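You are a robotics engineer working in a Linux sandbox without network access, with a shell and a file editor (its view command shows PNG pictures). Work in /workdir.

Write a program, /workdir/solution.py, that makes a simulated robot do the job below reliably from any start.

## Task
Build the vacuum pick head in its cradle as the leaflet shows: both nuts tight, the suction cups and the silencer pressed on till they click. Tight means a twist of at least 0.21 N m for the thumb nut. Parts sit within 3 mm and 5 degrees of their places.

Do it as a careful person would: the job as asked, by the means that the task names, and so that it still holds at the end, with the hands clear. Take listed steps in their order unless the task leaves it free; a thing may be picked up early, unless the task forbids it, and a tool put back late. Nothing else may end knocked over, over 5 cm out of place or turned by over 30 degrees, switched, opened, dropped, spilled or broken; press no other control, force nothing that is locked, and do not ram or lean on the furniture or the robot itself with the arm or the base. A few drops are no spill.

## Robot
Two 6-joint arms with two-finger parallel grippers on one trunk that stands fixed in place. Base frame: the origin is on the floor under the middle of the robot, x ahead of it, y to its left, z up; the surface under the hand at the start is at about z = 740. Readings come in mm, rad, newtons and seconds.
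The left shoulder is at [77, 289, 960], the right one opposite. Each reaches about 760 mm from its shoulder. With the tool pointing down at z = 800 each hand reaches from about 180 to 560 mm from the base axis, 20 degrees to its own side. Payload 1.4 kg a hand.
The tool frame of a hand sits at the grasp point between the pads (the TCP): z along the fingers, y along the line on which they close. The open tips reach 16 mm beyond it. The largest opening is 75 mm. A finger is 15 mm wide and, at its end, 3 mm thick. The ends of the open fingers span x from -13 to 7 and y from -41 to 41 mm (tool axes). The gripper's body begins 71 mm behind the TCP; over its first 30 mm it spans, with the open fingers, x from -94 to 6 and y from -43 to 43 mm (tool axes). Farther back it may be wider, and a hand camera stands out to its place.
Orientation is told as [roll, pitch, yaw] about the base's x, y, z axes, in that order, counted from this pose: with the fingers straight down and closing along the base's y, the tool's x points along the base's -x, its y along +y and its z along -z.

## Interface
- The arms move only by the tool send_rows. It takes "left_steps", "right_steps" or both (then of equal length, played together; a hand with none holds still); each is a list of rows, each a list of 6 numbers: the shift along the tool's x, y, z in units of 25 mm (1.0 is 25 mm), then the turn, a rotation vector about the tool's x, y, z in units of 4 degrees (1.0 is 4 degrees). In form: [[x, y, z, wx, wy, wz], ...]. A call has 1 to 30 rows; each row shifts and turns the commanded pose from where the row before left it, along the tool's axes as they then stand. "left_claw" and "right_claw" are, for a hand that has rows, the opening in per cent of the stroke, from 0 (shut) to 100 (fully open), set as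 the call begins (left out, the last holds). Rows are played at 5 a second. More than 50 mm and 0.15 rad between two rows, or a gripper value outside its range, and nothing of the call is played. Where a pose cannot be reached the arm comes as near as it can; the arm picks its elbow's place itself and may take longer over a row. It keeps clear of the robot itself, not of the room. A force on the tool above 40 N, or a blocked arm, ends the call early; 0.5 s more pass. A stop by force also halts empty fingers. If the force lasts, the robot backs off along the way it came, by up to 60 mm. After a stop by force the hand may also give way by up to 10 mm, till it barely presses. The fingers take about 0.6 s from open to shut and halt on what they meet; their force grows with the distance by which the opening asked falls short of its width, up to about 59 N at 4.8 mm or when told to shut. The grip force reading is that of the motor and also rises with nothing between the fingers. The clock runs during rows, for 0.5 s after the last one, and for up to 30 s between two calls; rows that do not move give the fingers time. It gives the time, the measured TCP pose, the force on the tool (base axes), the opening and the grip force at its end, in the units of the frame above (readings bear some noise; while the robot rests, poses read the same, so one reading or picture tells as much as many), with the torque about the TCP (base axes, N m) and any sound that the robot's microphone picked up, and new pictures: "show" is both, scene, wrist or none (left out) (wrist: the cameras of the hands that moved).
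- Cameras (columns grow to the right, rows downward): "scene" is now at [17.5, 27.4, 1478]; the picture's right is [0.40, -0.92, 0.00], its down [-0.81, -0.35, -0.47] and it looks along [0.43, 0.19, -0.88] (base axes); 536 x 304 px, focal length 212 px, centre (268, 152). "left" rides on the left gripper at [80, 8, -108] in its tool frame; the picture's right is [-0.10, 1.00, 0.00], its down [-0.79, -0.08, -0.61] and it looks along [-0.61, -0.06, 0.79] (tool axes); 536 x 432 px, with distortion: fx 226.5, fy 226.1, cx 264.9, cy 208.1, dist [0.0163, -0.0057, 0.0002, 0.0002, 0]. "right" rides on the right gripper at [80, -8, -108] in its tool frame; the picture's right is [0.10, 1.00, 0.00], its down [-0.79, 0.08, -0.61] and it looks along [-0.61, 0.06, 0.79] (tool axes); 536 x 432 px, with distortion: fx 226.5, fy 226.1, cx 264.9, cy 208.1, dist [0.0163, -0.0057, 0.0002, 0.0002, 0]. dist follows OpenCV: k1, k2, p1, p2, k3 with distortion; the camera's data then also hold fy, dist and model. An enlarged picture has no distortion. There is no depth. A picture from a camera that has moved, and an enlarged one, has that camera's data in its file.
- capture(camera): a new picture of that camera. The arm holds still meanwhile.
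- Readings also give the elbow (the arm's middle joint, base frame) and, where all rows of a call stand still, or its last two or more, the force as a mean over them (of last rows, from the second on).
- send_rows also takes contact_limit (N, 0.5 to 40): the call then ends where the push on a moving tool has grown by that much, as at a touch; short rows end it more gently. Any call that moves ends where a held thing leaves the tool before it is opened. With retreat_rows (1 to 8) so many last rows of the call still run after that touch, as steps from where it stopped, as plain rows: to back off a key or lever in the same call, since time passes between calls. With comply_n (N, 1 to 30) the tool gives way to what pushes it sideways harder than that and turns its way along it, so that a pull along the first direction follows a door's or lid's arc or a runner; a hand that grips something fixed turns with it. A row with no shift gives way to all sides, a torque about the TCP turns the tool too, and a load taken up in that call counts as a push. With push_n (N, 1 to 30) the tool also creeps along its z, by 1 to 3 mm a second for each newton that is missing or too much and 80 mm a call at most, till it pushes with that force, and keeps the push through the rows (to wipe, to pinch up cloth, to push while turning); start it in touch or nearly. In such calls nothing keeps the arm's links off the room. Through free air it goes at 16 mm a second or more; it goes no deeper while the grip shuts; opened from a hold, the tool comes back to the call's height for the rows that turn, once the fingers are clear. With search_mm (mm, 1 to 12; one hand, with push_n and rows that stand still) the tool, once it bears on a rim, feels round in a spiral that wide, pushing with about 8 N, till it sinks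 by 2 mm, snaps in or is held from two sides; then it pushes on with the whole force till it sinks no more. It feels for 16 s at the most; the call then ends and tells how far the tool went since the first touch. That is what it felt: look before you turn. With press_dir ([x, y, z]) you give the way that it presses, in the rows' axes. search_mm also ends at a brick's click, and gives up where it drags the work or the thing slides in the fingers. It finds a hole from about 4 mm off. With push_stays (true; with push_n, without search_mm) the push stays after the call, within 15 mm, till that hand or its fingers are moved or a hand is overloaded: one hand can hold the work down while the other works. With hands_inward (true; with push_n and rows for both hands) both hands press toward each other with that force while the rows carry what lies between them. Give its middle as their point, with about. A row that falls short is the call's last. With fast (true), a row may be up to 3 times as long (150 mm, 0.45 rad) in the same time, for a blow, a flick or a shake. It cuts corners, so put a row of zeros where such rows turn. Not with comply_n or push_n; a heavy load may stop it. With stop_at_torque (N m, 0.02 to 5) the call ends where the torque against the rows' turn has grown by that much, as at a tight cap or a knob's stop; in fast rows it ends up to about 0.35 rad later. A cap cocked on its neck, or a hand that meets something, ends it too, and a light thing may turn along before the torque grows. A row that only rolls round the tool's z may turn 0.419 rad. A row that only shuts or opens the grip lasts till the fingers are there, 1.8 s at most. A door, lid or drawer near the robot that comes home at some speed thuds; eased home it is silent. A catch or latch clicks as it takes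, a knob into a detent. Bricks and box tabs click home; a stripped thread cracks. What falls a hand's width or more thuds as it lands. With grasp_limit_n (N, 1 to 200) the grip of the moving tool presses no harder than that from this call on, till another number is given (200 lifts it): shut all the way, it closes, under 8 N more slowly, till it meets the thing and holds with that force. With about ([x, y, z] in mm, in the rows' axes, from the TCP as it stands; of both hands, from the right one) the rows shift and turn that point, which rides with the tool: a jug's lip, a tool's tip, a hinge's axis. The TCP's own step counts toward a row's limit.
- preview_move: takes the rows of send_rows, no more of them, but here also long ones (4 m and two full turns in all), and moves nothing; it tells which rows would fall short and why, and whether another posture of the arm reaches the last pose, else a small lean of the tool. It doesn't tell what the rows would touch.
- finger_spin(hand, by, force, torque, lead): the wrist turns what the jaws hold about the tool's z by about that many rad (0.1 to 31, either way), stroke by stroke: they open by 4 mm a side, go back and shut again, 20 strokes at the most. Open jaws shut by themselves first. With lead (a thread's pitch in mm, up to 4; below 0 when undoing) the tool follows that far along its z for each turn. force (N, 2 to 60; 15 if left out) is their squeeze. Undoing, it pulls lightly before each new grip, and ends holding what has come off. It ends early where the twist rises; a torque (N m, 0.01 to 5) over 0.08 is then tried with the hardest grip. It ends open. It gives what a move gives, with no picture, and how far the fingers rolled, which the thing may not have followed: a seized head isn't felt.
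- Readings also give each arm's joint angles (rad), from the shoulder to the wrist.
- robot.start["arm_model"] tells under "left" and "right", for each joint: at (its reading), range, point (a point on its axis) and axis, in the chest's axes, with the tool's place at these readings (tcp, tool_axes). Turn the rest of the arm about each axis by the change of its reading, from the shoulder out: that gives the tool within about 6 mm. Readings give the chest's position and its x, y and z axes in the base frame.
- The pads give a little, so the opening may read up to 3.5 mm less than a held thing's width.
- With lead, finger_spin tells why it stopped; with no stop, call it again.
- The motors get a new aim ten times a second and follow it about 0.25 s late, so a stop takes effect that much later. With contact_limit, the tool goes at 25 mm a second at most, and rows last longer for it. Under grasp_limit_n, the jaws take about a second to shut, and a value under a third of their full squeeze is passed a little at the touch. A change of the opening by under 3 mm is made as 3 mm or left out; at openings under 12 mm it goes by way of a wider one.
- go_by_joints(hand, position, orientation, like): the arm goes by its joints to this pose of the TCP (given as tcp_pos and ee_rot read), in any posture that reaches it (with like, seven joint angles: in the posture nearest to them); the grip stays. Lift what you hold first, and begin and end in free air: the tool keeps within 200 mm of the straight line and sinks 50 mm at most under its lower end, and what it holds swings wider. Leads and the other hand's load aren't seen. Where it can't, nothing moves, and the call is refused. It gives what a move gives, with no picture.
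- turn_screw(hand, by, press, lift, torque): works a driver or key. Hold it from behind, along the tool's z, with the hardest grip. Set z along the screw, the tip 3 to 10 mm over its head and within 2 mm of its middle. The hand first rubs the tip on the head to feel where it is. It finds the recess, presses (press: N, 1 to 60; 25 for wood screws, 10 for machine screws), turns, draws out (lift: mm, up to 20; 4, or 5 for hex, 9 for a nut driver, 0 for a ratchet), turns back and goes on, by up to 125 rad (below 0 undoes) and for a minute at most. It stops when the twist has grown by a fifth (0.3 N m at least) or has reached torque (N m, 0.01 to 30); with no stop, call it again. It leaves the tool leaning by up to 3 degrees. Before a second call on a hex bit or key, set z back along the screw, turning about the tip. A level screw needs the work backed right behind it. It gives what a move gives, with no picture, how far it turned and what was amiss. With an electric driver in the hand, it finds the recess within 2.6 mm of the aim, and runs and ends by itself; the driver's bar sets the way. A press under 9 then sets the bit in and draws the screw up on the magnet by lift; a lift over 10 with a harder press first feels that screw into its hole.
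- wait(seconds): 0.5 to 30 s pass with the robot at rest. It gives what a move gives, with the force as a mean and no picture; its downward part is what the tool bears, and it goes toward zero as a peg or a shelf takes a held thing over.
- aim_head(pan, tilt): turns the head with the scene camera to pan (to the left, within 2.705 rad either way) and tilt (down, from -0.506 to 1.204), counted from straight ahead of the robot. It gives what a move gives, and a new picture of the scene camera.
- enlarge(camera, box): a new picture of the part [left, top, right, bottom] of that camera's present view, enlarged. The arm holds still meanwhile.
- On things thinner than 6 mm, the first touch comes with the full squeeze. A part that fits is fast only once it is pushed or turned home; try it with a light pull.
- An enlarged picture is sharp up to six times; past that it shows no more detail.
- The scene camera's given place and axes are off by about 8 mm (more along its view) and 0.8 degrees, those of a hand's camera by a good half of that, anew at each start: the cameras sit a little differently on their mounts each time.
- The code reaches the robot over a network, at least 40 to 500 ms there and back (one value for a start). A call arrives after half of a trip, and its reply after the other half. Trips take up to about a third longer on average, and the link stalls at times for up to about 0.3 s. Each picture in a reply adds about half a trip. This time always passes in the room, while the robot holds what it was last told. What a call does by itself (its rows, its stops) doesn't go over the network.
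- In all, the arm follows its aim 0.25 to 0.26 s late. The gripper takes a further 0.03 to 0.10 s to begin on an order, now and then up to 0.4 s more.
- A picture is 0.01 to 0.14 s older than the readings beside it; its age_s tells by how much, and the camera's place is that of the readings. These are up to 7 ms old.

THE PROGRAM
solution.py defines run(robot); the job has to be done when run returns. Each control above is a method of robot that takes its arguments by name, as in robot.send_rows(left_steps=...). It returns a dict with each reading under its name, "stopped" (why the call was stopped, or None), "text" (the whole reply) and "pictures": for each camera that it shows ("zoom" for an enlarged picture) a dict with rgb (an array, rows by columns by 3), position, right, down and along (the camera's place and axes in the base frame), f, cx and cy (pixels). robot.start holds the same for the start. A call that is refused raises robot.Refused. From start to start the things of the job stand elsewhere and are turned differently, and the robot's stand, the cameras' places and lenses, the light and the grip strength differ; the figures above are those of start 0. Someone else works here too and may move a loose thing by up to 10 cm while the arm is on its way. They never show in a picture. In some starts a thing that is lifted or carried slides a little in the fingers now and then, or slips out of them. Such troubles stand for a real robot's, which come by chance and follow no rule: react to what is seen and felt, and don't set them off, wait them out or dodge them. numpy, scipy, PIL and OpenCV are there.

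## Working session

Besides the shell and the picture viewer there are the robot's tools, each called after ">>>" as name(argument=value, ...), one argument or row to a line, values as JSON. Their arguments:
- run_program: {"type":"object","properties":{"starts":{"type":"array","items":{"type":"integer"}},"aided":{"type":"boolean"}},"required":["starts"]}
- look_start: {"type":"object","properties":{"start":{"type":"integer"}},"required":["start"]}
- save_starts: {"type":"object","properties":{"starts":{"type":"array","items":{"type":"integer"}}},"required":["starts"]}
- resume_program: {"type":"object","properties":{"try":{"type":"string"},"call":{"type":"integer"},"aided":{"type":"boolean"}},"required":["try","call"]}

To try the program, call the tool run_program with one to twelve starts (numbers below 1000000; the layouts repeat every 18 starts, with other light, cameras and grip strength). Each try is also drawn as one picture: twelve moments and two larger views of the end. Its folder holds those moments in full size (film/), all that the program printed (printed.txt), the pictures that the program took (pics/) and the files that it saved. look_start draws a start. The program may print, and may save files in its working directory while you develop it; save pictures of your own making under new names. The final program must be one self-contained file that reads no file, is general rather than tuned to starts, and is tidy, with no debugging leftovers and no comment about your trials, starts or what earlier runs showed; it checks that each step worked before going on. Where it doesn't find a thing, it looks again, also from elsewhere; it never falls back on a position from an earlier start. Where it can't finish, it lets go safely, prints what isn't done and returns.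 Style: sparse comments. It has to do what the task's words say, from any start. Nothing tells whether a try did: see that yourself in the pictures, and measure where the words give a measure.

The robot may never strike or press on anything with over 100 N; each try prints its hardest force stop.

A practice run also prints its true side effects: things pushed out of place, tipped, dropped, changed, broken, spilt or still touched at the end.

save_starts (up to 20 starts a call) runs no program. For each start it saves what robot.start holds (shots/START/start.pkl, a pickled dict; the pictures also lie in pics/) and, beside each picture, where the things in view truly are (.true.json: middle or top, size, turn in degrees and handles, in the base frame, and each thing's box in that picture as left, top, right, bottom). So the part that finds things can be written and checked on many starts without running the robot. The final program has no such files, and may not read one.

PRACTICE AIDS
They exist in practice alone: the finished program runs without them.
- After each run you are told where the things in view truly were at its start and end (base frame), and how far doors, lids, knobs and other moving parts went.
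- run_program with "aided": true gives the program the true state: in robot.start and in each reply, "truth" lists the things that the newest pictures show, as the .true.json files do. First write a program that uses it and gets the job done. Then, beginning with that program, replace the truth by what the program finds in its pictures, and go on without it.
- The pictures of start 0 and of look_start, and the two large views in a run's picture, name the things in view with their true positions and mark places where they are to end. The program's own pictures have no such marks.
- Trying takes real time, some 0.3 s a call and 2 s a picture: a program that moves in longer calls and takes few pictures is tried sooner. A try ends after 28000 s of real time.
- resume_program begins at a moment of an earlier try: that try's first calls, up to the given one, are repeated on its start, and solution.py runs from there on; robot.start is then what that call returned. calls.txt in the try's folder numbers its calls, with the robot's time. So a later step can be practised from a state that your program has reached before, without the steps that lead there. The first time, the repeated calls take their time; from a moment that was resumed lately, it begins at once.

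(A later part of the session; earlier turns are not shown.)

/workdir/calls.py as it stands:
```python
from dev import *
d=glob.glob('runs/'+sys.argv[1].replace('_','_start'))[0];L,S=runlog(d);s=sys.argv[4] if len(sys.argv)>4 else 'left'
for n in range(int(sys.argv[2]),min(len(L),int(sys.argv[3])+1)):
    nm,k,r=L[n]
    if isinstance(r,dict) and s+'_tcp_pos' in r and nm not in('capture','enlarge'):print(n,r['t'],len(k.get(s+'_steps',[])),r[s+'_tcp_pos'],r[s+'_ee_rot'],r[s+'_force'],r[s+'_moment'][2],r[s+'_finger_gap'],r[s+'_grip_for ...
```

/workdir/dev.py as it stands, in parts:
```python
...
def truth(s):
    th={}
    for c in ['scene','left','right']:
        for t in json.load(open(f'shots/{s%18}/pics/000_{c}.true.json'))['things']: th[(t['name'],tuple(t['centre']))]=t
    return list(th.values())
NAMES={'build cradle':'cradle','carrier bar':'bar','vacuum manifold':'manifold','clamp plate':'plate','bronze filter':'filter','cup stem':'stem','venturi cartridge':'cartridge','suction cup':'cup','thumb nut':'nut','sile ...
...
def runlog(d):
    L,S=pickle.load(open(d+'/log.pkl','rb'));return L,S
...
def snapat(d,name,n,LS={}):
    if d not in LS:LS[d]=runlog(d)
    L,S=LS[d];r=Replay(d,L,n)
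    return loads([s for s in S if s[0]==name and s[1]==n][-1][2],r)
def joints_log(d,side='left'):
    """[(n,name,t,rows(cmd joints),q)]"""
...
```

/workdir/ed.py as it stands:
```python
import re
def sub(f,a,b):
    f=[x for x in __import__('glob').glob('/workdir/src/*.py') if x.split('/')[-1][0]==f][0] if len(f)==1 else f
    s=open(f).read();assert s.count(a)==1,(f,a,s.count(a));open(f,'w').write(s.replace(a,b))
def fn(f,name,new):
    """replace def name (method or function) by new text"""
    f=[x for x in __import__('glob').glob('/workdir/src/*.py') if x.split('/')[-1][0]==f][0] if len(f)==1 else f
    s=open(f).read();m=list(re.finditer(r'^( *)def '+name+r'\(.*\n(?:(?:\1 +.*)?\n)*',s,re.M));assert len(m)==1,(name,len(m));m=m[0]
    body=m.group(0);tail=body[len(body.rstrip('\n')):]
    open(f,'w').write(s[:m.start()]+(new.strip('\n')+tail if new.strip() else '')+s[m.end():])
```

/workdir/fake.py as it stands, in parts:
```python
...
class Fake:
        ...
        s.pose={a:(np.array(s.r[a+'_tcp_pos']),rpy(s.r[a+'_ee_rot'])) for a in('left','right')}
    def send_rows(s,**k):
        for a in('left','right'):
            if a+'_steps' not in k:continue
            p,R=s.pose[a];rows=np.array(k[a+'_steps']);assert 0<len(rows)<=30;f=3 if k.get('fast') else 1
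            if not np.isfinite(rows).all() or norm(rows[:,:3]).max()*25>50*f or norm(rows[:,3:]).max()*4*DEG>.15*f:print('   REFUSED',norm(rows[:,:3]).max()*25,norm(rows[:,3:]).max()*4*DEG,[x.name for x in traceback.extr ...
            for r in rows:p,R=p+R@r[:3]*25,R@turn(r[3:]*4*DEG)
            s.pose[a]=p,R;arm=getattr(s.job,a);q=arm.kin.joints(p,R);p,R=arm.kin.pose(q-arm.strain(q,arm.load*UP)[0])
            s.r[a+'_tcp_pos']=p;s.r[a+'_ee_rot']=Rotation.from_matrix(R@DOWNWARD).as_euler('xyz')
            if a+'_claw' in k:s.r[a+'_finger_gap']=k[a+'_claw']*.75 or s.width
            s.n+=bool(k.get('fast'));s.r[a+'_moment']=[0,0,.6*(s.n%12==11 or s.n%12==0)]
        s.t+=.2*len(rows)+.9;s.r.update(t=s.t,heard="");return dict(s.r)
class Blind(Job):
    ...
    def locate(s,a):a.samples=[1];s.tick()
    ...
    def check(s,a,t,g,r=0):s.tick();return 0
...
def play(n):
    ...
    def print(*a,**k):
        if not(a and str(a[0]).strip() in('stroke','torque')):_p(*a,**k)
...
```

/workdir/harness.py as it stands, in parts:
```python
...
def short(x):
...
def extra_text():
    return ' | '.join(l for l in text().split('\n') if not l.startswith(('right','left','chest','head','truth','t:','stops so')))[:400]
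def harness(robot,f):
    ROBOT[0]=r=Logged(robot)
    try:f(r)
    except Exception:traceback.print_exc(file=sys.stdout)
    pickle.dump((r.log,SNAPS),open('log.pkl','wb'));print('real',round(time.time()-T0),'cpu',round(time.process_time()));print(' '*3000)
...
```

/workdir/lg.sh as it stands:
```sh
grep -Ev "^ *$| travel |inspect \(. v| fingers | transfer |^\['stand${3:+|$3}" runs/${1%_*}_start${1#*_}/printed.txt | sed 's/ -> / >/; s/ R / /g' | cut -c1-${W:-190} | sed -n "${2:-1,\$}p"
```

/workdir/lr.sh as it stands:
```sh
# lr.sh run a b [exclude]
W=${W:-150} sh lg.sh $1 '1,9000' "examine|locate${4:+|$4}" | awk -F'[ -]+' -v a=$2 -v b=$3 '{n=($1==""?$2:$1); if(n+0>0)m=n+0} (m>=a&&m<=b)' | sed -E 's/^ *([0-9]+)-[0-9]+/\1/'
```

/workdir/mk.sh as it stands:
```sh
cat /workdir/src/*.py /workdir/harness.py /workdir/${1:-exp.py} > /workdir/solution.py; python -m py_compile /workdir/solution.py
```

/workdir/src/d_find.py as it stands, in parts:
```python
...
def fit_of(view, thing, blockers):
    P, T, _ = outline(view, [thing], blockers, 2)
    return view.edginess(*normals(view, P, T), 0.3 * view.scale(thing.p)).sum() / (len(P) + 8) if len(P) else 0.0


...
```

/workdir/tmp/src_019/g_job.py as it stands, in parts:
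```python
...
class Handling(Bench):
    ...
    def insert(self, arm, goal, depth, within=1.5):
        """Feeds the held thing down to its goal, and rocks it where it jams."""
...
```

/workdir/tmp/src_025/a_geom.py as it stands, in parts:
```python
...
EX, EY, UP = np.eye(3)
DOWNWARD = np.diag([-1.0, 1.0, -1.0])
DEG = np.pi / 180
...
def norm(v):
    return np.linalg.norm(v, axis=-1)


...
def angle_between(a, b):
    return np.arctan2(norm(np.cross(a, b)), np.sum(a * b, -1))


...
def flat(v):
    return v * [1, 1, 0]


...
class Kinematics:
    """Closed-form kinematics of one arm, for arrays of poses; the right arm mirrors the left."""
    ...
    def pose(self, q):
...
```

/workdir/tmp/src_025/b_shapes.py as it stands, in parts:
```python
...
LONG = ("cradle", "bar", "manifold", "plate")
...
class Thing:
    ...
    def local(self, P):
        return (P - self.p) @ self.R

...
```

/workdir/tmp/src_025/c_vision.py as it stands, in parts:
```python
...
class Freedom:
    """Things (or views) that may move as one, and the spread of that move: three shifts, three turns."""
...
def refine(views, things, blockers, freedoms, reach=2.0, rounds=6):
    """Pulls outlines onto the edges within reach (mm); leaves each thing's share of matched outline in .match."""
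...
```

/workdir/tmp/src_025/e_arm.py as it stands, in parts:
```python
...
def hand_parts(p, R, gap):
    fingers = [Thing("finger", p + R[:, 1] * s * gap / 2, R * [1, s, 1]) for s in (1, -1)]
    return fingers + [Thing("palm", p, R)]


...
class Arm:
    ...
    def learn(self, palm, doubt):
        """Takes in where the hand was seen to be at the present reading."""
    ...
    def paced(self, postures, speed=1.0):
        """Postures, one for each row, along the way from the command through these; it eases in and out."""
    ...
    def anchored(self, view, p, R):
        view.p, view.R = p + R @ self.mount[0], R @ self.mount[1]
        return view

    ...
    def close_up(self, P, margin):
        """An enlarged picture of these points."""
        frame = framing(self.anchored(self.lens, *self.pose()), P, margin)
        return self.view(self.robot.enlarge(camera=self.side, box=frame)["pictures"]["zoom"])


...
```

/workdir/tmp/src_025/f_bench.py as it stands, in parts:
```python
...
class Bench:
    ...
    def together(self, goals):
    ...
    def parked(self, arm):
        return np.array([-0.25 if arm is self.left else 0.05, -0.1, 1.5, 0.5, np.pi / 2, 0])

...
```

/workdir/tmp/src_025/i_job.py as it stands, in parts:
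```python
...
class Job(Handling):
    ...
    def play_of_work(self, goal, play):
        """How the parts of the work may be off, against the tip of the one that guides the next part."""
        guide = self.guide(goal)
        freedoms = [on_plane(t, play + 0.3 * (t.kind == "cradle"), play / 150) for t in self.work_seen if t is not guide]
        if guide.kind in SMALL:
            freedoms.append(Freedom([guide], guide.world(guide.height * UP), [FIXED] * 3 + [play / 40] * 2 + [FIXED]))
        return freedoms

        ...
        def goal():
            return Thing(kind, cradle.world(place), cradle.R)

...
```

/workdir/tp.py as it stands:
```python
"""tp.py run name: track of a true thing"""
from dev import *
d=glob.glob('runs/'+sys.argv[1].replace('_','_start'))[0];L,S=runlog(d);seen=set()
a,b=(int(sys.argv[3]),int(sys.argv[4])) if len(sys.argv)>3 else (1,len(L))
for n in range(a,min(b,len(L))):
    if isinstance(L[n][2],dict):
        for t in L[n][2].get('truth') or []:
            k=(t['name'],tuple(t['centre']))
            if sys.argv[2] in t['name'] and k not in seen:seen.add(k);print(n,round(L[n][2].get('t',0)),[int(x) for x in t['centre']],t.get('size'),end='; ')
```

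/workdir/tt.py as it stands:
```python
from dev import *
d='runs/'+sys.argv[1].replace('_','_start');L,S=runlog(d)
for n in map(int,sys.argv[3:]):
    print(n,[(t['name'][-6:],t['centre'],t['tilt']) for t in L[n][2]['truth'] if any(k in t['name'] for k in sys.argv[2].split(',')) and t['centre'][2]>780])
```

View /workdir/tmp/a.png

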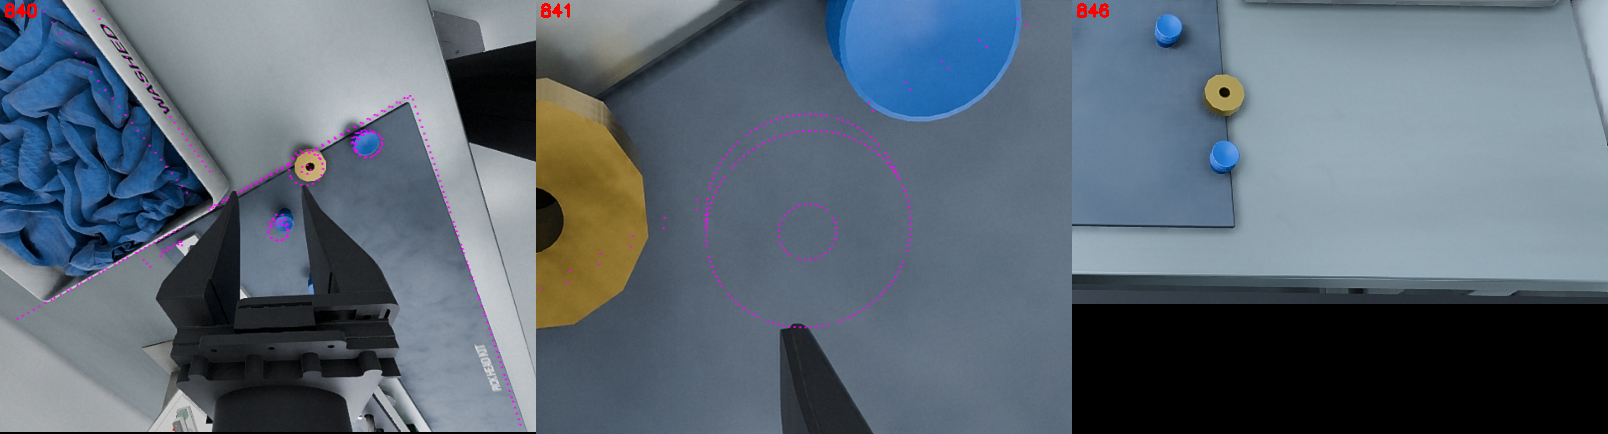

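```bash
cd /workdir && export OMP_NUM_THREADS=1 && python calls.py 025_74 837 860 left | cut -c1-200; python - <<'E'
from dev import *
d='runs/025_start74';L,S=runlog(d)
for n in (839,845):print(L[n][2]['text'][:900])
for n in (840,841):print([ (k,np.round(p['position'],1)) for k,p in L[n][2]['pictures'].items()],L[n][2]['text'][:200])
J=joints_log(d,'left')
for n,nm,t,C,q,k,r in J:
    if 838<=n<=845:print(n,t,k,C[-1].round(2),q.round(2))
E
```

```text
837 1103.2 2 [417.9, 355.4, 836.5] [0.154, 0.017, 1.616] [1.6, 1.1, 0.3] -0.02 56.8 0.0  
838 1104.8 5 [416.7, 355.5, 865.0] [0.166, 0.019, 1.619] [-4.1, -2.0, -2.2] -0.01 56.8 0.1  
839 1109.2 17 [352.8, -131.4, 811.0] [0.131, 0.112, 1.046] [0.3, -1.3, 0.4] -0.04 43.9 0.1  
842 1113.2 2 [364.7, -144.0, 828.2] [0.068, 0.133, 1.042] [0.1, 0.6, 0.6] 0.01 43.9 0.1  
843 1114.0 2 [357.8, -138.1, 809.2] [0.117, 0.119, 1.047] [1.5, -1.0, -2.7] -0.03 54.7 0.0  
844 1115.9 6 [360.4, -138.3, 855.9] [0.061, 0.139, 1.04] [1.8, -1.5, -0.5] -0.03 54.7 0.0  
845 1120.8 19 [484.8, 399.1, 1218.8] [0.114, -1.279, 0.143] [-3.1, -1.7, -6.3] 0.04 54.7 0.1  stopped in row 19 (left hand): the arm was blocked; the commanded pose
t: 1109.2
left_tcp_pos: [352.8, -131.4, 811.0]
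left_ee_rot: [0.131, 0.112, 1.046]
left_force: [0.3, -1.3, 0.4]
left_moment: [0.11, 0.03, -0.04]
left_finger_gap: 43.9
left_grip_force: 0.1
left_joint angles: [0.848, 1.276, 0.0, 0.51, 1.447, 1.424, 1.88]
left_elbow: [240.1, 96.2, 1037.0]
right_tcp_pos: [496.1, -277.4, 1208.4]
right_ee_rot: [-0.018, -1.246, 0.07]
right_force: [-0.4, 0.1, 0.1]
right_moment: [0.04, 0.04, 0.01]
right_finger_gap: 21.8
right_grip_force: 0.1
right_joint angles: [0.052, -0.101, 0.0, 1.487, 0.511, 1.571, -0.005]
right_elbow: [52.9, -299.9, 1222.9]
left joints allow a turn about the tool's z of: [0.0, -0.175]
chest position: [0.1, 0.0, 960.1]
chest axes: [[1.0, 0.0, 0.0], [0.0, 1.0, 0.0], [0.0, 0.0, 1.0]]
head pan, tilt: [-0.002, 1.1]
t: 1120.8
left_tcp_pos: [484.8, 399.1, 1218.8]
left_ee_rot: [0.114, -1.279, 0.143]
left_force: [-3.1, -1.7, -6.3]
left_moment: [0.05, -0.07, 0.04]
left_finger_gap: 54.7
left_grip_force: 0.1
left_joint angles: [-0.208, -0.112, 0.0, 1.484, 0.489, 1.623, -0.017]
left_elbow: [51.0, 297.9, 1222.1]
right_tcp_pos: [496.1, -277.4, 1208.4]
right_ee_rot: [-0.018, -1.246, 0.07]
right_force: [-0.8, 0.2, -1.1]
right_moment: [0.0, -0.05, -0.02]
right_finger_gap: 21.8
right_grip_force: 0.1
right_joint angles: [0.052, -0.101, 0.0, 1.487, 0.511, 1.571, -0.005]
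right_elbow: [52.9, -299.9, 1222.9]
left joints allow a turn about the tool's z of: [1.92, -2.094]
chest position: [0.1, 0.0, 960.1]
chest axes: [[1.0, 0.0, 0.0], [0.0, 1.0, 0.0], [0.0, 0.0, 1.0]]
head pan, tilt: [-0.002, 1.1]
stops so far: 1
stopped in row 19 (left hand): the arm was blocked; the commanded pose is now the measured one
[('left', array([ 325.4, -194.2,  924.3]))] taken
[('zoom', array([ 325.4, -194.8,  917.9]))] 6.03 times; it has an f, cx and cy of its own
838 1104.8 5 [-0.27  0.58  1.52  1.19  1.59  1.34] [-0.27  0.59  1.53  1.18  1.59  1.35]
839 1109.2 17 [0.86 1.2  0.66 1.35 1.42 1.87] [0.85 1.28 0.51 1.45 1.42 1.88]
842 1113.2 2 [0.86 1.24 0.55 1.41 1.42 1.87] [0.85 1.31 0.38 1.48 1.42 1.88]
843 1114.0 2 [0.85 1.27 0.42 1.44 1.42 1.87] [0.85 1.34 0.38 1.49 1.42 1.88]
844 1115.9 6 [0.85 1.21 0.42 1.5  1.42 1.88] [0.84 1.22 0.44 1.5  1.42 1.88]
845 1120.8 19 [-0.24 -0.13  1.49  0.5   1.57 -0.01] [-0.21 -0.11  1.48  0.49  1.62 -0.02]
```

```bash
cd /workdir && export OMP_NUM_THREADS=1 && python - <<'E'
from dev import *
d='runs/025_start74';L,S=runlog(d)
ex=lambda n:' | '.join(l for l in L[n][2]['text'].split('\n') if not l.startswith(('right','left_','chest','head','truth','t:','stops so')))[:300]
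for n in (842,843,844):print(n,L[n][2]['left_joint angles'],ex(n))
import collections,re
C=collections.Counter()
for d in sorted(glob.glob('runs/025*')):
    L,S=runlog(d)
    for n in range(1,len(L)):
        if L[n][0]=='send_rows' and isinstance(L[n][2],dict):
            for l in ex(n).split(' | '):C[re.sub(r'[-\d.]+','#',l)[:150]]+=1
    for side in('left','right'):
        J=joints_log(d,side);kin=Kinematics(side,[[0,0]]*7);out=[]
        for n,nm,t,Cm,q,k,r in J:
            if r['stopped'] and k:out.append(f'{n}STOP')
            elif k>9:
                e=norm(kin.pose(Cm[-1])[0]-r[side+'_tcp_pos'])
                if e>13 or np.abs(Cm[-1]-q).max()>.035:out.append(f'{n}:{e:.0f}/{np.abs(Cm[-1]-q).max():.2f}')
        print(d[-2:],side,' '.join(out))
for k,v in C.most_common():print(v,k)
E
```

```text
842 [0.846, 1.358, 0.0, 0.274, 1.532, 1.422, 1.881] left joints allow a turn about the tool's z of: [0.0, -0.175]
843 [0.848, 1.396, 0.0, 0.271, 1.548, 1.422, 1.881] left hand out of reach, approached as far as the arm can: row 1 (row 1: joint 4 at its end (1 is at the shoulder); short by 16.0 mm and 0.035 rad) | left joints allow a turn about the tool's z of: [0.0, -0.175]
844 [0.845, 1.223, 0.0, 0.435, 1.499, 1.419, 1.88] left joints allow a turn about the tool's z of: [0.0, -0.175]
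73 left 512STOP 560:16/0.03 602:15/0.03 643:15/0.03 696:15/0.04 742:16/0.03 775:16/0.03 1094STOP 1112:5/0.05 1167:10/0.04 1255:6/0.04
73 right 215:13/0.02 317:31/0.04 899STOP 1223:15/0.02 1274:13/0.02
74 left 32:16/0.02 437:15/0.03 447:14/0.04 481:15/0.03 501:15/0.04 505:15/0.03 537:15/0.03 546:14/0.04 587:33/0.07 638:14/0.03 692:13/0.04 817STOP 839:7/0.15 845STOP 971STOP 1140:13/0.03 1156:11/0.06
74 right 
75 left 55STOP 110:21/0.03 519STOP 578:16/0.02 625:16/0.03 669:17/0.02 720:16/0.02 751:16/0.03 872STOP 1075:7/0.04 1123:14/0.04 1167:9/0.11 1200:5/0.04
75 right 118:8/0.04 130:6/0.04 171:8/0.05 282:5/0.04 338:9/0.04 382:5/0.04 393:12/0.07 412:37/0.07 414:40/0.07 442:14/0.02 488:14/0.03 924:15/0.04 1008STOP
78 left 
78 right 
80 left 407:10/0.04 472:13/0.03 517:13/0.03 556:13/0.03 599:15/0.03 645:14/0.04 682:14/0.04 826STOP 923STOP 940:13/0.04 984:15/0.04
80 right 
81 left 496:13/0.01 527:14/0.02 571:15/0.01 626:14/0.02 956STOP 1053STOP 1147:14/0.03
81 right 
83 left 59:18/0.04 68:14/0.03 549:17/0.03 595:23/0.03 614:18/0.03 656:16/0.03 712:20/0.02 728:17/0.03 773:17/0.03 812:18/0.04 837:17/0.03 860:18/0.03 885:17/0.03 897:21/0.04 1194STOP 1213:8/0.04 1275:5/0.04 1280:6/0.04 1290:8/0.04 1295:6/0.04 1305:7/0.04 1310:7/0.04 1320STOP
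83 right 
84 left 
84 right 344:14/0.02 475:13/0.02
86 left 
86 right 28:13/0.02 306:13/0.04 317:11/0.05
89 left 199:15/0.02 227:13/0.02 786STOP 803:13/0.04 902STOP 921STOP
89 right 
4340 left joints allow a turn about the tool's z of: [#, #]
1303 
35 heard: snap
13 stopped in row # (left hand): the torque grew by the amount asked; the commanded pose is now the measured one
3 stopped in row # (left hand): the held thing left the tool; the commanded pose is now the measured one
2 stopped in row # (right hand): the torque grew by the amount asked; the commanded pose is now the measured one
1 left hand out of reach, approached as far as the arm can: row # (row #: joint # at its end (# is at the shoulder); short by # mm and # rad)
1 stopped in row # (left hand): the arm was blocked; the commanded pose is now the measured one
```

```bash
cd /workdir; grep -l "go_by_joints\|preview_move" runs/*/calls.txt | head
```

```text
runs/004_start17/calls.txt
runs/014_start0/calls.txt
runs/014_start2/calls.txt
runs/022_start0/calls.txt
```

```bash
cd /workdir && export OMP_NUM_THREADS=1 && grep -h "go_by_joints\|preview_move" runs/*/calls.txt | cut -c1-200 | head -8; python - <<'E'
from dev import *
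for d in ('runs/014_start0','runs/022_start0'):
    try:L,S=runlog(d)
    except Exception as e:print(d,e);continue
    for n in range(1,len(L)):
        if L[n][0] in('go_by_joints','preview_move'):
            r=L[n][2];print(d,n,L[n][0],str(L[n][1])[:300],r if isinstance(r,str) else r['text'][:700].replace('\n',' | '))
d='runs/025_start75';L,S=runlog(d)
for n,nm,t,C,q,k,r in joints_log(d,'right'):
    if k>9 and n<520:print(n,((C[-1]-q)*1000).round().astype(int),end='; ')
E
```

```text
66 76.7 s preview_move
41 82.0 s preview_move
80 142.8 s preview_move
105 198.3 s preview_move
45 91.6 s preview_move
80 135.2 s preview_move
118 191.9 s preview_move
16 26.2 s preview_move
runs/014_start0 41 preview_move {'left_steps': [[0, 0, 0, 0, 0, 0]]} every row is in reach
runs/014_start0 80 preview_move {'left_steps': [[0, 0, 0, 0, 0, 0]]} every row is in reach
runs/014_start0 105 preview_move {'left_steps': [[0, 0, 0, 0, 0, 0]]} every row is in reach
runs/022_start0 16 preview_move {'right_steps': [[0, 0, 2.0, 0, 0, 0], [0.6, 0, 0, 0, 0, 0], [0.6, 0, 0, 0, 0, 0], [0.6, 0, 0, 0, 0, 0], [0.6, 0, 0, 0, 0, 0], [0.6, 0, 0, 0, 0, 0], [0.6, 0, 0, 0, 0, 0], [0.6, 0, 0, 0, 0, 0], [0.6, 0, 0, 0, 0, 0], [0.6, 0, 0, 0, 0, 0], [0.6, 0, 0, 0, 0, 0]]} every row is in reach
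runs/022_start0 17 preview_move {'right_steps': [[0, 0, 1.6, 0, 0, 0], [0.52, 0, 0, 0, 0, 0], [0.52, 0, 0, 0, 0, 0], [0.52, 0, 0, 0, 0, 0], [0.52, 0, 0, 0, 0, 0], [0.52, 0, 0, 0, 0, 0], [0.52, 0, 0, 0, 0, 0], [0.52, 0, 0, 0, 0, 0], [0.52, 0, 0, 0, 0, 0], [0.52, 0, 0, 0, 0, 0], [0.52, 0, 0, 0, 0, 0]]} every row is in reach
runs/022_start0 18 preview_move {'right_steps': [[0, 0, 1.6, 0, 0, 0], [0.4, 0, 0, 0, 0, 0], [0.4, 0, 0, 0, 0, 0], [0.4, 0, 0, 0, 0, 0], [0.4, 0, 0, 0, 0, 0], [0.4, 0, 0, 0, 0, 0], [0.4, 0, 0, 0, 0, 0], [0.4, 0, 0, 0, 0, 0], [0.4, 0, 0, 0, 0, 0], [0.4, 0, 0, 0, 0, 0], [0.4, 0, 0, 0, 0, 0]]} every row is in reach
14 [ 6  7 -1  9  7  7]; 16 [-10  11  -5   3  -6 -13]; 20 [ -7 -13   7 -11   0  13]; 118 [  6  18 -40  17  -8  15]; 130 [  0  21 -36  10   4  -3]; 141 [-12 -19   6 -15  -7  19]; 171 [  8  22 -50  28 -11  17]; 183 [ -2  18 -26   4   4   5]; 193 [-10 -20  10 -21  -2   7]; 221 [  9  17 -23  21 -16   2]; 232 [ -2  18 -30   6   1   6]; 243 [-10 -23  17 -21   0  19]; 266 [ 12   8  -6  11 -16  12]; 282 [ -2  25 -40  11   6  -7]; 306 [-12 -23  17 -18  -3  25]; 338 [  5  20 -41   8   4  17]; 352 [ -8  21 -28  -3  -3  -9]; 362 [-12 -17   4   7  -2   7]; 382 [  5  18 -36  15  -1   0]; 392 [  2  10 -27  -6 -13  15]; 393 [  1  34 -74  14 -17  11]; 412 [ 4 65 -7  1 47 12]; 414 [  7  72 -16  19  57  10]; 420 [ -2  23 -15   0   2   6]; 432 [ -2  19 -25  -5  -3 -10]; 442 [-17 -20  -8  -1  -7  17]; 464 [ -5  15 -23   4   1  20]; 479 [ -4  18 -20   0  -1  -9]; 488 [-18 -30   6   0  -9   8]; 
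```

```bash
cd /workdir && export OMP_NUM_THREADS=1 && sh lr.sh 025_75 402 432; python calls.py 025_75 408 420 right; python show.py 025_75 413 415 417r; cat > exp2.py <<'E'
def run(robot):
    def f(r):
        j=Job(r);j.together([j.parked(a) for a in j.arms])
        def tour(tag):
            for a in j.arms:
                o=[]
                for q in (np.array([.4,.85,.8,1.3,1.4,1.0]),j.parked(a)):
                    a.play(a.paced([q]));o.append(((a.aim-a.q)*1000).round().tolist())
                print(tag,a.side,o)
        tour('clean')
        a=j.left;a.play(a.paced([j.parked(a)+[.3,.3,0,.3,.3,1.2]]),stop_at_torque=0.02);print(a.stopped)
        if not a.stopped:a.play(a.paced([j.parked(a)]),contact_limit=0.5);print(a.stopped)
        tour('stopped')
        for a in j.arms:
            p,R=a.kin.pose(j.parked(a));q=j.parked(a)
            try:
                x=r.go_by_joints(hand=a.side,position=p.tolist(),orientation=Rotation.from_matrix(R@DOWNWARD).as_euler('xyz').tolist(),like=np.insert(q,2,0).tolist())
                print(extra_text(),x['t'],x['stopped'],p,x[a.side+'_tcp_pos'],x[a.side+'_ee_rot'],x[a.side+'_joint angles']);a.command=p,R;a.play([q]);print(a.reading[0],a.q)
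            except r.Refused as e:print(e)
        tour('synced')
    harness(robot,f)
E
sh mk.sh exp2.py
```

```text
404 sight  >0.96 off [-0.6,-1.9,13.3] tilt [-0.0,0.2] grip [-9.5,-0.1,33.2] [19.9,0.1] 
405 reach  > [-1.2,-0.3,-1.6] 
408 sight  >0.98 off [-0.2,-1.6,13.9] tilt [0.0,0.4] grip [-9.4,-0.1,33.2] [19.9,0.1] 
409 work  >2.64 off [-1.6,-2.3,2.6] F [1.6,-0.5,3.3]  
410 work  >1.42 off [-0.9,-1.6,1.4] F [8.5,4.0,8.7]  
411 check  >6.74  
412 work  >5.53 off [-1.5,-1.3,5.5] F [0.5,-2.3,10.6]  
413 check  >3.04  
414 work  >2.83 off [-0.5,-0.3,2.8] F [4.1,0.2,11.4]  
415 check  >-1.11  
410 feed  >  
419 check  >2.96  
419 seated  >True  
420 next_move (stem[660.0,-213.3,740.6] stem[475.6,31.8,796.5]) >(3.48 g40 stem[326.0,168.0,746.0])  3s
422 look (R stem[659.1,-213.9,740.6]) >True 0.96 
423 reach  > [-1.1,-0.7,-2.8] 
424 reach  > [-1.2,-0.6,-3.3] 
431 inspect  > 0.96 grip [17.4,0.2,37.2] [-36.4,-0.2] 
420 pick (R stem[650.9,-216.7,759.3]/1.3 g40) >  2s
432 put_down (R stem[326.0,168.0,746.0]) >  7s
420 fetch  >L  14s
420 attempt (stem (76.00 0 50.50) 11.50) > t=683.3 15s
409 595.5 9 [471.0, 59.1, 836.8] [-0.031, 0.37, -1.353] [1.6, -0.5, 3.3] 0.05 8.7 55.1  
410 597.4 6 [472.0, 58.0, 835.6] [-0.035, 0.386, -1.356] [8.5, 4.0, 8.7] -0.03 8.7 55.2  
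412 600.5 11 [471.1, 59.0, 834.4] [-0.038, 0.382, -1.356] [0.5, -2.3, 10.6] -0.01 8.7 55.6  
414 603.8 11 [471.0, 58.8, 834.2] [-0.037, 0.384, -1.359] [4.1, 0.2, 11.4] -0.01 8.7 55.3  
416 605.5 4 [471.0, 59.1, 836.7] [-0.036, 0.403, -1.359] [-7.9, -4.0, 2.9] -0.04 8.7 54.8  
417 606.6 2 [469.5, 58.4, 832.0] [-0.043, 0.406, -1.365] [1.5, 0.9, 0.4] 0.0 19.7 0.0  
418 608.4 5 [465.6, 56.5, 849.8] [-0.068, 0.398, -1.374] [10.1, 4.0, -2.0] 0.08 19.7 0.2  
420 616.6 19 [650.0, -216.6, 839.5] [0.052, -0.709, 0.054] [1.0, 0.3, 2.4] -0.02 27.5 0.1  
413 check (R stem[475.5,69.8,799.5] stem[475.5,69.8,796.5] 8) 3.04
   work [('cradle', '[0.0,0.3,-0.0]', '-0.07'), ('bar', '[0.0,0.0,0.0]', '0.00'), ('manifold', '[0.0,0.0,0.0]', '0.00'), ('stem', '[0.0,0.0,0.0]', '0.00')]
415 check (R stem[475.5,69.8,796.5] stem[475.5,69.8,796.5] 8) -1.11
   work [('cradle', '[0.0,0.2,-0.0]', '-0.07'), ('bar', '[0.0,0.0,0.0]', '0.00'), ('manifold', '[0.0,0.0,0.0]', '0.00'), ('stem', '[0.0,0.0,0.0]', '0.00')]
```

View /workdir/tmp/a.png

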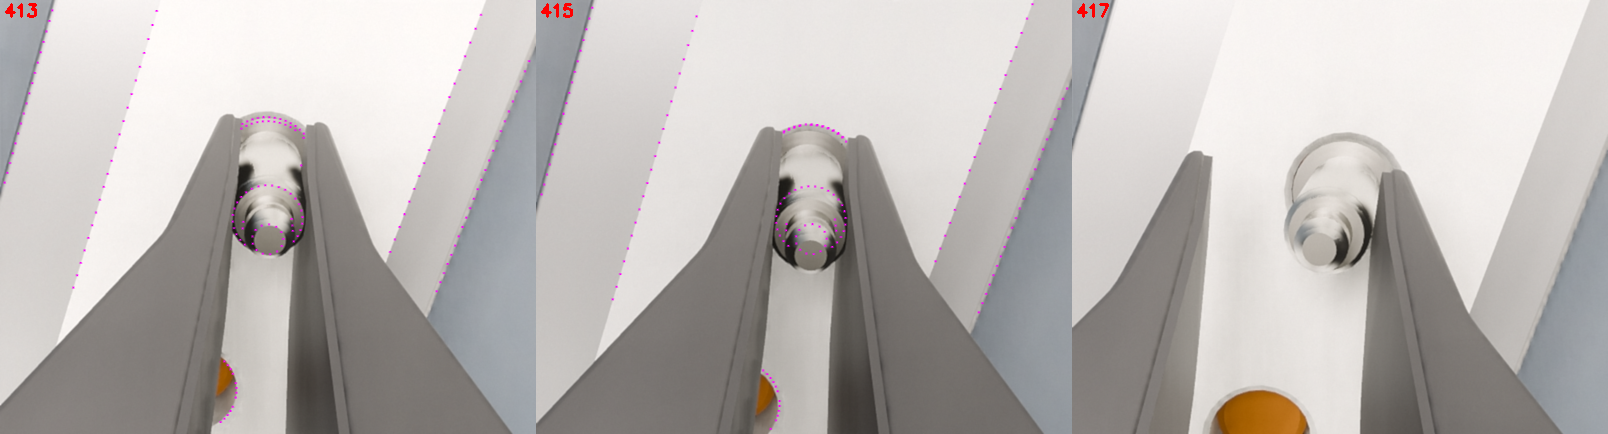

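>>> run_program(
  starts=[0],
  aided=true,
)

```text
start 0: the program ran to its end; ended at 52 s after 19 calls; force stops 0; side effects: none; picture: runs/026_start0/film.png
truly, at the start (base frame, mm): build cradle middle [401.0, 290.0, 764.0], turned -176.0 degrees; carrier bar middle [400.0, 405.0, 782.0], turned 0.0 degrees; vacuum manifold middle [400.0, 480.0, 758.0], turned 0.0 degrees; clamp plate middle [400.0, 555.0, 759.0], turned 0.0 degrees; bronze filter middle [297.0, -184.0, 751.0], turned -43.0 degrees; cup stem middle [534.0, 110.0, 770.0], turned -61.0 degrees; bronze filter middle [450.0, -27.0, 751.0], turned 81.0 degrees; cup stem middle [544.0, 144.0, 770.0], turned -159.0 degrees; bronze filter middle [284.0, -142.0, 751.0], turned -58.0 degrees; cup stem middle [478.0, 63.0, 770.0], turned 165.0 degrees; bronze filter middle [313.0, -65.0, 751.0], turned -93.0 degrees; cup stem middle [422.0, 83.0, 770.0], turned 42.0 degrees; venturi cartridge middle [546.0, -142.0, 769.0], turned -9.0 degrees; suction cup middle [332.0, 37.0, 758.0], turned 96.0 degrees; suction cup middle [326.0, -129.0, 758.0], turned -148.0 degrees; suction cup middle [400.0, -36.0, 758.0], turned -79.0 degrees
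truly, at the end (base frame, mm): build cradle middle [401.0, 290.0, 764.0], turned -176.0 degrees; carrier bar middle [400.0, 405.0, 782.0], turned 0.0 degrees; vacuum manifold middle [400.0, 480.0, 758.0], turned 0.0 degrees; clamp plate middle [400.0, 555.0, 759.0], turned 0.0 degrees; bronze filter middle [297.0, -184.0, 751.0], turned -43.0 degrees; cup stem middle [534.0, 110.0, 770.0], turned -61.0 degrees; cup stem middle [544.0, 144.0, 770.0], turned -159.0 degrees; bronze filter middle [284.0, -142.0, 751.0], turned -58.0 degrees; cup stem middle [478.0, 63.0, 770.0], turned 165.0 degrees; bronze filter middle [313.0, -65.0, 751.0], turned -93.0 degrees; cup stem middle [422.0, 83.0, 770.0], turned 42.0 degrees; venturi cartridge middle [546.0, -142.0, 769.0], turned -9.0 degrees; suction cup middle [332.0, 37.0, 758.0], turned 96.0 degrees; suction cup middle [326.0, -129.0, 758.0], turned -148.0 degrees; suction cup middle [400.0, -36.0, 758.0], turned -79.0 degrees; suction cup middle [366.0, -157.0, 758.0], turned -79.0 degrees
```

```bash
cd /workdir && head -c 2500 runs/026_start0/printed.txt; cat tmp/f0.txt tmp/f1.txt | sort | sed 's/_start/ /; s/cra \|bar \|man \|pla \|rac \|mat \|lea \|bas //g' | awk '{bad=0; for(i=4;i<=8;i++) if($i+0<0.58)bad=1; for(i=9;i<=11;i++) if($i+0<0.27)bad=1; if($12>5)bad=1; if(bad)print; n++} END{print n}'
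```

```text
clean left [[4.0, 16.0, -15.0, 8.0, -5.0, 10.0], [-2.0, -11.0, 6.0, -7.0, 8.0, -6.0]]
clean right [[7.0, 6.0, 8.0, -4.0, -9.0, 6.0], [-5.0, -9.0, 8.0, -9.0, 6.0, -9.0]]
False
stopped in row 2 (left hand): the force on the tool changed by as much as was asked; the commanded pose now lies on the row's line, as far along as the tool got
stopped left [[6.0, 36.0, -58.0, 30.0, -13.0, 6.0], [-2.0, -16.0, 10.0, -3.0, 14.0, 10.0]]
stopped right [[-6.0, 6.0, 7.0, -5.0, 5.0, 0.0], [-9.0, -19.0, 18.0, -20.0, 13.0, -12.0]]
 35.4 None [ 484.43  408.38 1204.13] [487.5, 407.3, 1201.9] [-0.004, -1.234, 0.244] [-0.248, -0.087, 0.0, 1.491, 0.504, 1.564, -0.002]
[ 487.4  407.4 1201.5] [-0.25 -0.09  1.49  0.5   1.56 -0.  ]
 37.3 None [ 497.5  -278.11 1204.13] [498.9, -275.9, 1200.8] [0.016, -1.228, 0.042] [0.052, -0.091, 0.0, 1.494, 0.508, 1.564, 0.003]
[ 499.  -276.2 1201.1] [ 0.05 -0.09  1.49  0.51  1.56  0.  ]
synced left [[4.0, 16.0, -13.0, 8.0, -10.0, 4.0], [-3.0, -14.0, 13.0, -14.0, 9.0, -7.0]]
synced right [[6.0, 15.0, -6.0, 3.0, -10.0, 9.0], [-6.0, -7.0, 2.0, -5.0, 1.0, -4.0]]
real 67 cpu 0
                                                                                                                                                                                                                                                                                                                                                                                                                                                                                                                                                                                                                                                                                                                                                                                                                                                                                                                                                                                                                                                                                                                                                                                                                                                                                                                                           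                                                                                                                 025 75 31s 0.57 0.69 0.75 0.62 0.78 0.70 0.76 0.60 1.1
51
```

```bash
cd /workdir && export OMP_NUM_THREADS=1 && sh lr.sh 025_80 309 326; python tt.py 025_80 stem 322 326; echo; sh lr.sh 025_81 283 304;python tp.py 025_81 cartr 270 680;  python show.py 025_80 322 && cp tmp/a.png tmp/b1.png && python show.py 025_81 296 300 && python -c "
from PIL import Image;import numpy as np
Image.fromarray(np.hstack([np.array(Image.open(f)) for f in('tmp/b1.png','tmp/a.png')])).save('tmp/a.png')"
```

```text
311 sight  >0.84 off [-4.6,-2.4,33.9] tilt [0.1,0.8] grip [-0.8,-0.0,37.5] [-0.0,-0.0] 
309 bring  >  
312 reach  > [-0.7,-0.0,-0.1] 
315 sight  >0.84 off [-0.0,0.2,15.0] tilt [-0.1,-0.3] grip [-0.8,-0.0,37.8] [-0.3,0.0] 
316 work  >1.23 off [-0.6,1.0,1.2] F [-2.8,0.3,0.9]  
312 enter  >  
317 work  >0.09 off [-0.5,0.6,0.1] F [0.0,0.0,6.2]  
318 check  >0.95  
317 feed  >  
322 check  >  
322 seated  >False  
the stem does not sit in its place
326 stayed (L stem[427.2,181.2,798.5] stem[427.2,181.2,796.5]) >True  
323 recover (stem[427.2,181.2,796.5]) >L  
322 [('p stem', [419.0, 74.0, 821.0], 0), ('p stem', [419.0, 113.0, 821.0], 0), ('p stem', [419.0, 189.0, 821.0], 0)]
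326 [('p stem', [419.0, 74.0, 821.0], 0), ('p stem', [419.0, 113.0, 821.0], 0), ('p stem', [419.0, 189.0, 821.0], 0)]

284 inspect  > 0.85 grip [-11.9,-0.3,39.4] [20.0,0.5] 
287 sight  >0.88 off [-3.1,-9.1,46.1] tilt [0.5,-0.1] grip [-10.6,-0.1,37.0] [19.5,0.3] 
285 bring  >  3s
288 reach  > [-0.8,-0.1,-1.0] 
290 sight  >0.87 off [-0.0,2.2,26.5] tilt [-0.4,-1.2] grip [-9.3,0.5,35.6] [18.7,-0.3] 
291 reach  > [-0.1,0.0,0.1] 
293 sight  >0.87 off [-0.1,-0.1,26.3] tilt [-0.1,0.2] grip [-9.5,0.1,35.0] [19.5,0.3] 
294 work  >11.58 off [0.5,0.6,11.6] F [-3.7,-0.4,0.1]  
288 enter  >  
295 work  >3.39 off [0.5,0.4,3.4] F [-4.5,-0.2,6.6]  
296 check  >-6.06  
295 feed  >  
300 check  >5.61  
300 seated  >False  
the cartridge does not sit in its place
304 stayed (L cartridge[380.8,257.1,791.6] cartridge[380.8,257.1,786.5]) >False  3s
301 recover (cartridge[380.8,257.1,786.5]) >!no cartridge was found  47s
no cartridge was found
270 418 [429, -120, 769] [18.0, 18.0, 47.0]; 282 437 [428, -120, 770] [18.0, 18.0, 47.0]; 283 438 [426, -118, 795] [18.0, 18.0, 47.0]; 285 444 [377, 248, 855] [18.0, 18.0, 47.0]; 288 450 [367, 250, 833] [18.0, 18.0, 47.0]; 289 451 [367, 251, 833] [18.0, 18.0, 47.0]; 291 452 [368, 251, 833] [18.0, 18.0, 47.0]; 292 454 [369, 251, 832] [18.0, 18.0, 47.0]; 294 457 [368, 251, 818] [18.0, 18.0, 47.0]; 295 459 [368, 251, 811] [18.0, 18.0, 47.0]; 298 462 [369, 251, 810] [18.0, 18.0, 47.0]; 646 1009 [369, 251, 811] [18.0, 18.0, 47.0]; 322 check (L stem[427.2,181.2,799.4] stem[427.2,181.2,796.5] 8) 
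   work [('cradle', '[0.0,0.0,0.0]', '-0.00'), ('bar', '[-0.5,0.2,0.0]', '0.00'), ('manifold', '[0.0,0.0,0.0]', '-0.00'), ('stem', '[0.0,0.0,0.0]', '-0.00')]
296 check (L cartridge[380.8,257.1,786.5] cartridge[380.8,257.1,786.5] 8) -6.06
   work [('cradle', '[0.0,-0.2,-0.0]', '0.07'), ('bar', '[-0.1,-0.0,0.0]', '0.00'), ('manifold', '[0.0,0.0,0.0]', '0.00'), ('stem', '[0.0,0.0,0.0]', '0.00')]
300 check (L cartridge[380.8,257.1,792.1] cartridge[380.8,257.1,786.5] 8) 5.61
   work [('cradle', '[0.0,-0.3,-0.0]', '0.07'), ('bar', '[-0.1,-0.0,0.0]', '0.00'), ('manifold', '[0.0,0.0,0.0]', '0.00'), ('stem', '[0.0,0.0,0.0]', '0.00')]
```

View /workdir/tmp/a.png

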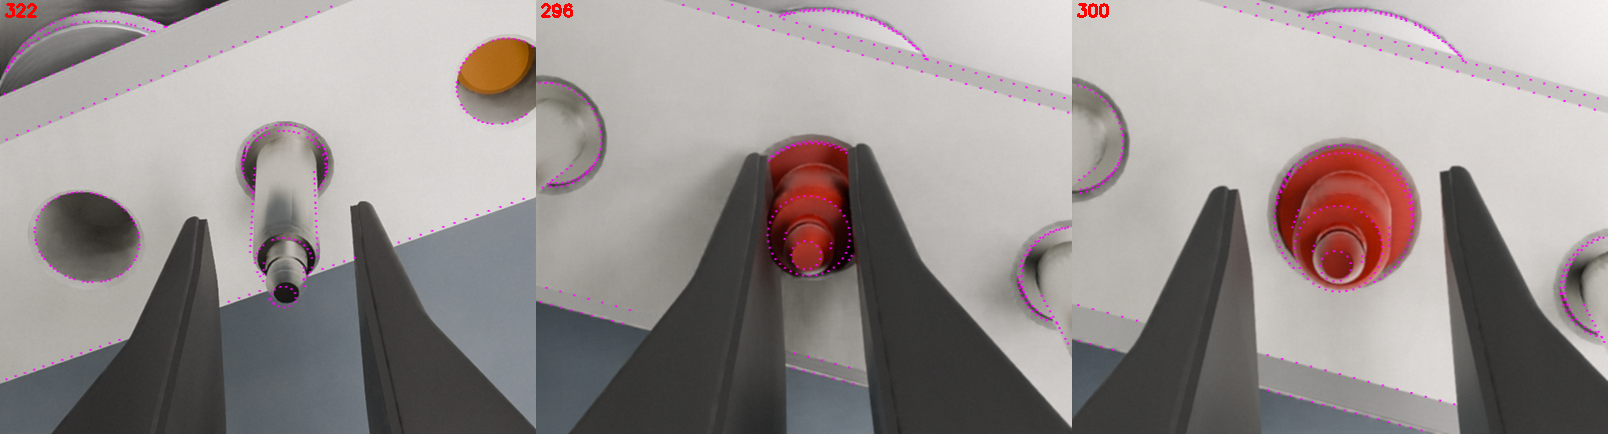

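```bash
cd /workdir && export OMP_NUM_THREADS=1 && cat > t67.py <<'E'
from dev import *
Z={'stem':821,'cartridge':810,'silencer':838,'cup':849,'nut':824,'bar':798,'manifold':796,'plate':812}
kinds=sys.argv[1].split(',');R={}
for d in sorted(glob.glob('runs/025*')):
    L,S=runlog(d);cr=np.array([t['centre'] for t in truth(int(d.split('start')[1])) if 'cradle' in t['name']][0])
    for nm,n,_ in S:
        if nm!='check':continue
        j,a,k=snapat(d,nm,n);arm,th,goal=a[:3]
        if th.kind not in kinds:continue
        off=flat(j.built[0].p-cr);tt=None
        for m in range(n,n-4,-1):
            for t in L[m][2].get('truth') or []:
                if NAMES.get(t['name'])==th.kind and norm(flat(t['centre']+off-goal.p))<15 and tt is None:tt=t['centre'][2]-Z[th.kind]
        if tt is None:continue
        ang=angle_between(arm.anchored(arm.lens,*arm.pose()).p-goal.middle,UP)/DEG
        h=j.check(*a,**k)
        R.setdefault((th.kind,arm.held is not None),[]).append((d[-2:],n,round(ang),tt,h,th.match))
for k,v in R.items():
    e=np.array([x[4]-x[3] for x in v if x[4] is not None])
    print(k,len(v),'none',len(v)-len(e),'err %.2f sd %.2f'%(e.mean(),e.std()),'match %.2f min %.2f'%(np.mean([x[5] for x in v]),min(x[5] for x in v)))
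    print('    ',' '.join(f'{x[0]}:{x[1]} a{x[2]} t{x[3]:.0f} h{short(x[4])} m{x[5]:.2f};' for x in v if x[4] is None or abs(x[4]-x[3])>2 or x[3]>2 and k[0]!='nut'))
E
python t67.py stem,cartridge,cup,silencer,bar,manifold,plate
```

```text
('bar', False) 10 none 0 err -1.16 sd 1.19 match 0.84 min 0.80
     74:74 a36 t0 h-2.28 m0.85; 80:47 a31 t0 h-3.72 m0.87; 89:67 a32 t0 h-2.22 m0.86;
('manifold', False) 9 none 0 err -1.52 sd 0.28 match 0.96 min 0.92
     83:78 a41 t0 h-2.05 m1.00;
('stem', True) 35 none 2 err 0.67 sd 1.63 match 0.87 min 0.47
     73:315 a44 t0 h m0.47; 75:332 a15 t0 h2.71 m0.96; 75:411 a13 t0 h6.74 m0.71; 75:413 a13 t0 h3.04 m0.87; 80:232 a53 t0 h m0.47; 84:247 a16 t0 h2.96 m0.88; 89:396 a32 t0 h-4.45 m0.62;
('stem', False) 34 none 1 err 1.02 sd 1.11 match 0.89 min 0.40
     75:336 a12 t0 h-3.32 m0.82; 80:322 a29 t0 h m0.40; 80:327 a25 t0 h2.01 m0.96; 84:251 a13 t0 h2.39 m0.98; 84:295 a31 t0 h3.14 m0.57;
('cartridge', True) 7 none 0 err -2.16 sd 2.50 match 0.78 min 0.59
     81:296 a13 t1 h-6.06 m0.59; 89:423 a13 t1 h-3.22 m0.64;
('cartridge', False) 10 none 0 err 1.46 sd 1.96 match 0.83 min 0.53
     81:300 a11 t0 h5.61 m0.78; 81:305 a9 t0 h5.12 m0.53;
('plate', False) 7 none 0 err -1.94 sd 0.70 match 0.91 min 0.87
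     73:804 a42 t0 h-2.23 m0.91; 81:875 a17 t0 h-3.40 m0.91; 83:967 a48 t0 h-2.10 m0.93;
('silencer', False) 7 none 0 err 0.13 sd 0.40 match 0.99 min 0.95
     
('cup', False) 28 none 0 err -0.46 sd 0.39 match 0.94 min 0.51
     
```

```bash
cd /workdir && export OMP_NUM_THREADS=1 && python - <<'E'
from ed import *
fn('i','check','''
    def check(self, arm, thing, goal, heights=(0,)):
        """Sees at which height above its seat a part sits on the work; None if it is not there."""
        view = self.locate(arm) if thing.kind in LONG else arm.close_up(np.vstack([thing.corners, goal.p]), 18)
        hand = hand_parts(*arm.pose(), arm.gap)
        free = [Freedom([view] + hand, hand[2].p, [1.5, 1.5, 1.0, 0.003, 0.003, 0.005])] + self.play_of_work(goal, 0.12)
        refine([view], self.work_seen, hand + [thing], free, 2.5, 4)
        tilt, blockers = 0.015 if thing.kind == "stem" else 0.005, self.work_seen + hand
        twins = [Thing(thing.kind, goal.p + z * UP, goal.R) for z in heights]
        seats = [Freedom([twin], twin.p, [0.3, 0.3, 3, tilt, tilt, 0.003]) for twin in twins]
        k = np.argmax([refine([view], [twin], blockers, [seat], 1.5, 4) + fit_of(view, twin, blockers)
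                       - 0.03 * abs(goal.local(twin.p)[2]) * (twin.kind != "nut") for twin, seat in zip(twins, seats)])
        if refine([view], self.work_seen + [twins[k]], hand, free + [seats[k]], 1.0, 3) > 0.5:
            arm.learn(hand[2], free[0].doubt)
        off = goal.local(twins[k].p)
        thing.p, thing.R, thing.match = goal.p + max(off[2], 0) * UP, goal.R, twins[k].match
        return off[2] if thing.match > 0.5 and norm(flat(off)) < 3 else None
''')
sub('t67.py',"h=j.check(*a,**k)","h=j.check(*a[:3],range(0,13,2) if th.kind in('stem','cartridge') else range(0,19,2) if th.kind=='nut' else (0,))")
E
time python t67.py stem,cartridge,cup,silencer,bar,manifold,plate
```

```text
('bar', False) 10 none 0 err -0.92 sd 1.17 match 0.85 min 0.79
     80:47 a31 t0 h-3.60 m0.88; 89:67 a32 t0 h-2.13 m0.83;
('manifold', False) 9 none 0 err -1.48 sd 0.24 match 0.94 min 0.89
     
('stem', True) 35 none 0 err 0.85 sd 0.97 match 0.94 min 0.83
     75:332 a15 t0 h3.32 m0.95; 75:413 a13 t0 h2.64 m0.95; 75:415 a13 t0 h4.11 m0.98; 84:247 a16 t0 h2.57 m0.93;
('stem', False) 34 none 0 err 1.16 sd 0.63 match 0.93 min 0.72
     75:336 a12 t0 h3.03 m1.00; 83:371 a49 t0 h2.03 m0.97;
('cartridge', True) 7 none 0 err 0.12 sd 1.70 match 0.85 min 0.80
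     89:423 a13 t1 h4.37 m0.88;
('cartridge', False) 10 none 0 err 1.60 sd 1.78 match 0.87 min 0.80
     81:300 a11 t0 h3.29 m0.80; 81:305 a9 t0 h5.25 m0.83; 89:427 a11 t0 h4.18 m0.92;
('plate', False) 7 none 0 err -1.92 sd 0.68 match 0.91 min 0.89
     73:804 a42 t0 h-2.24 m0.91; 81:875 a17 t0 h-3.33 m0.91; 83:967 a48 t0 h-2.08 m0.92;
('silencer', False) 7 none 0 err 0.13 sd 0.39 match 0.99 min 0.96
     
('cup', False) 28 none 1 err -0.49 sd 0.41 match 0.94 min 0.49
     74:1155 a49 t0 h m0.49;
real	0m26.944s
user	0m26.332s
sys	0m0.600s
```

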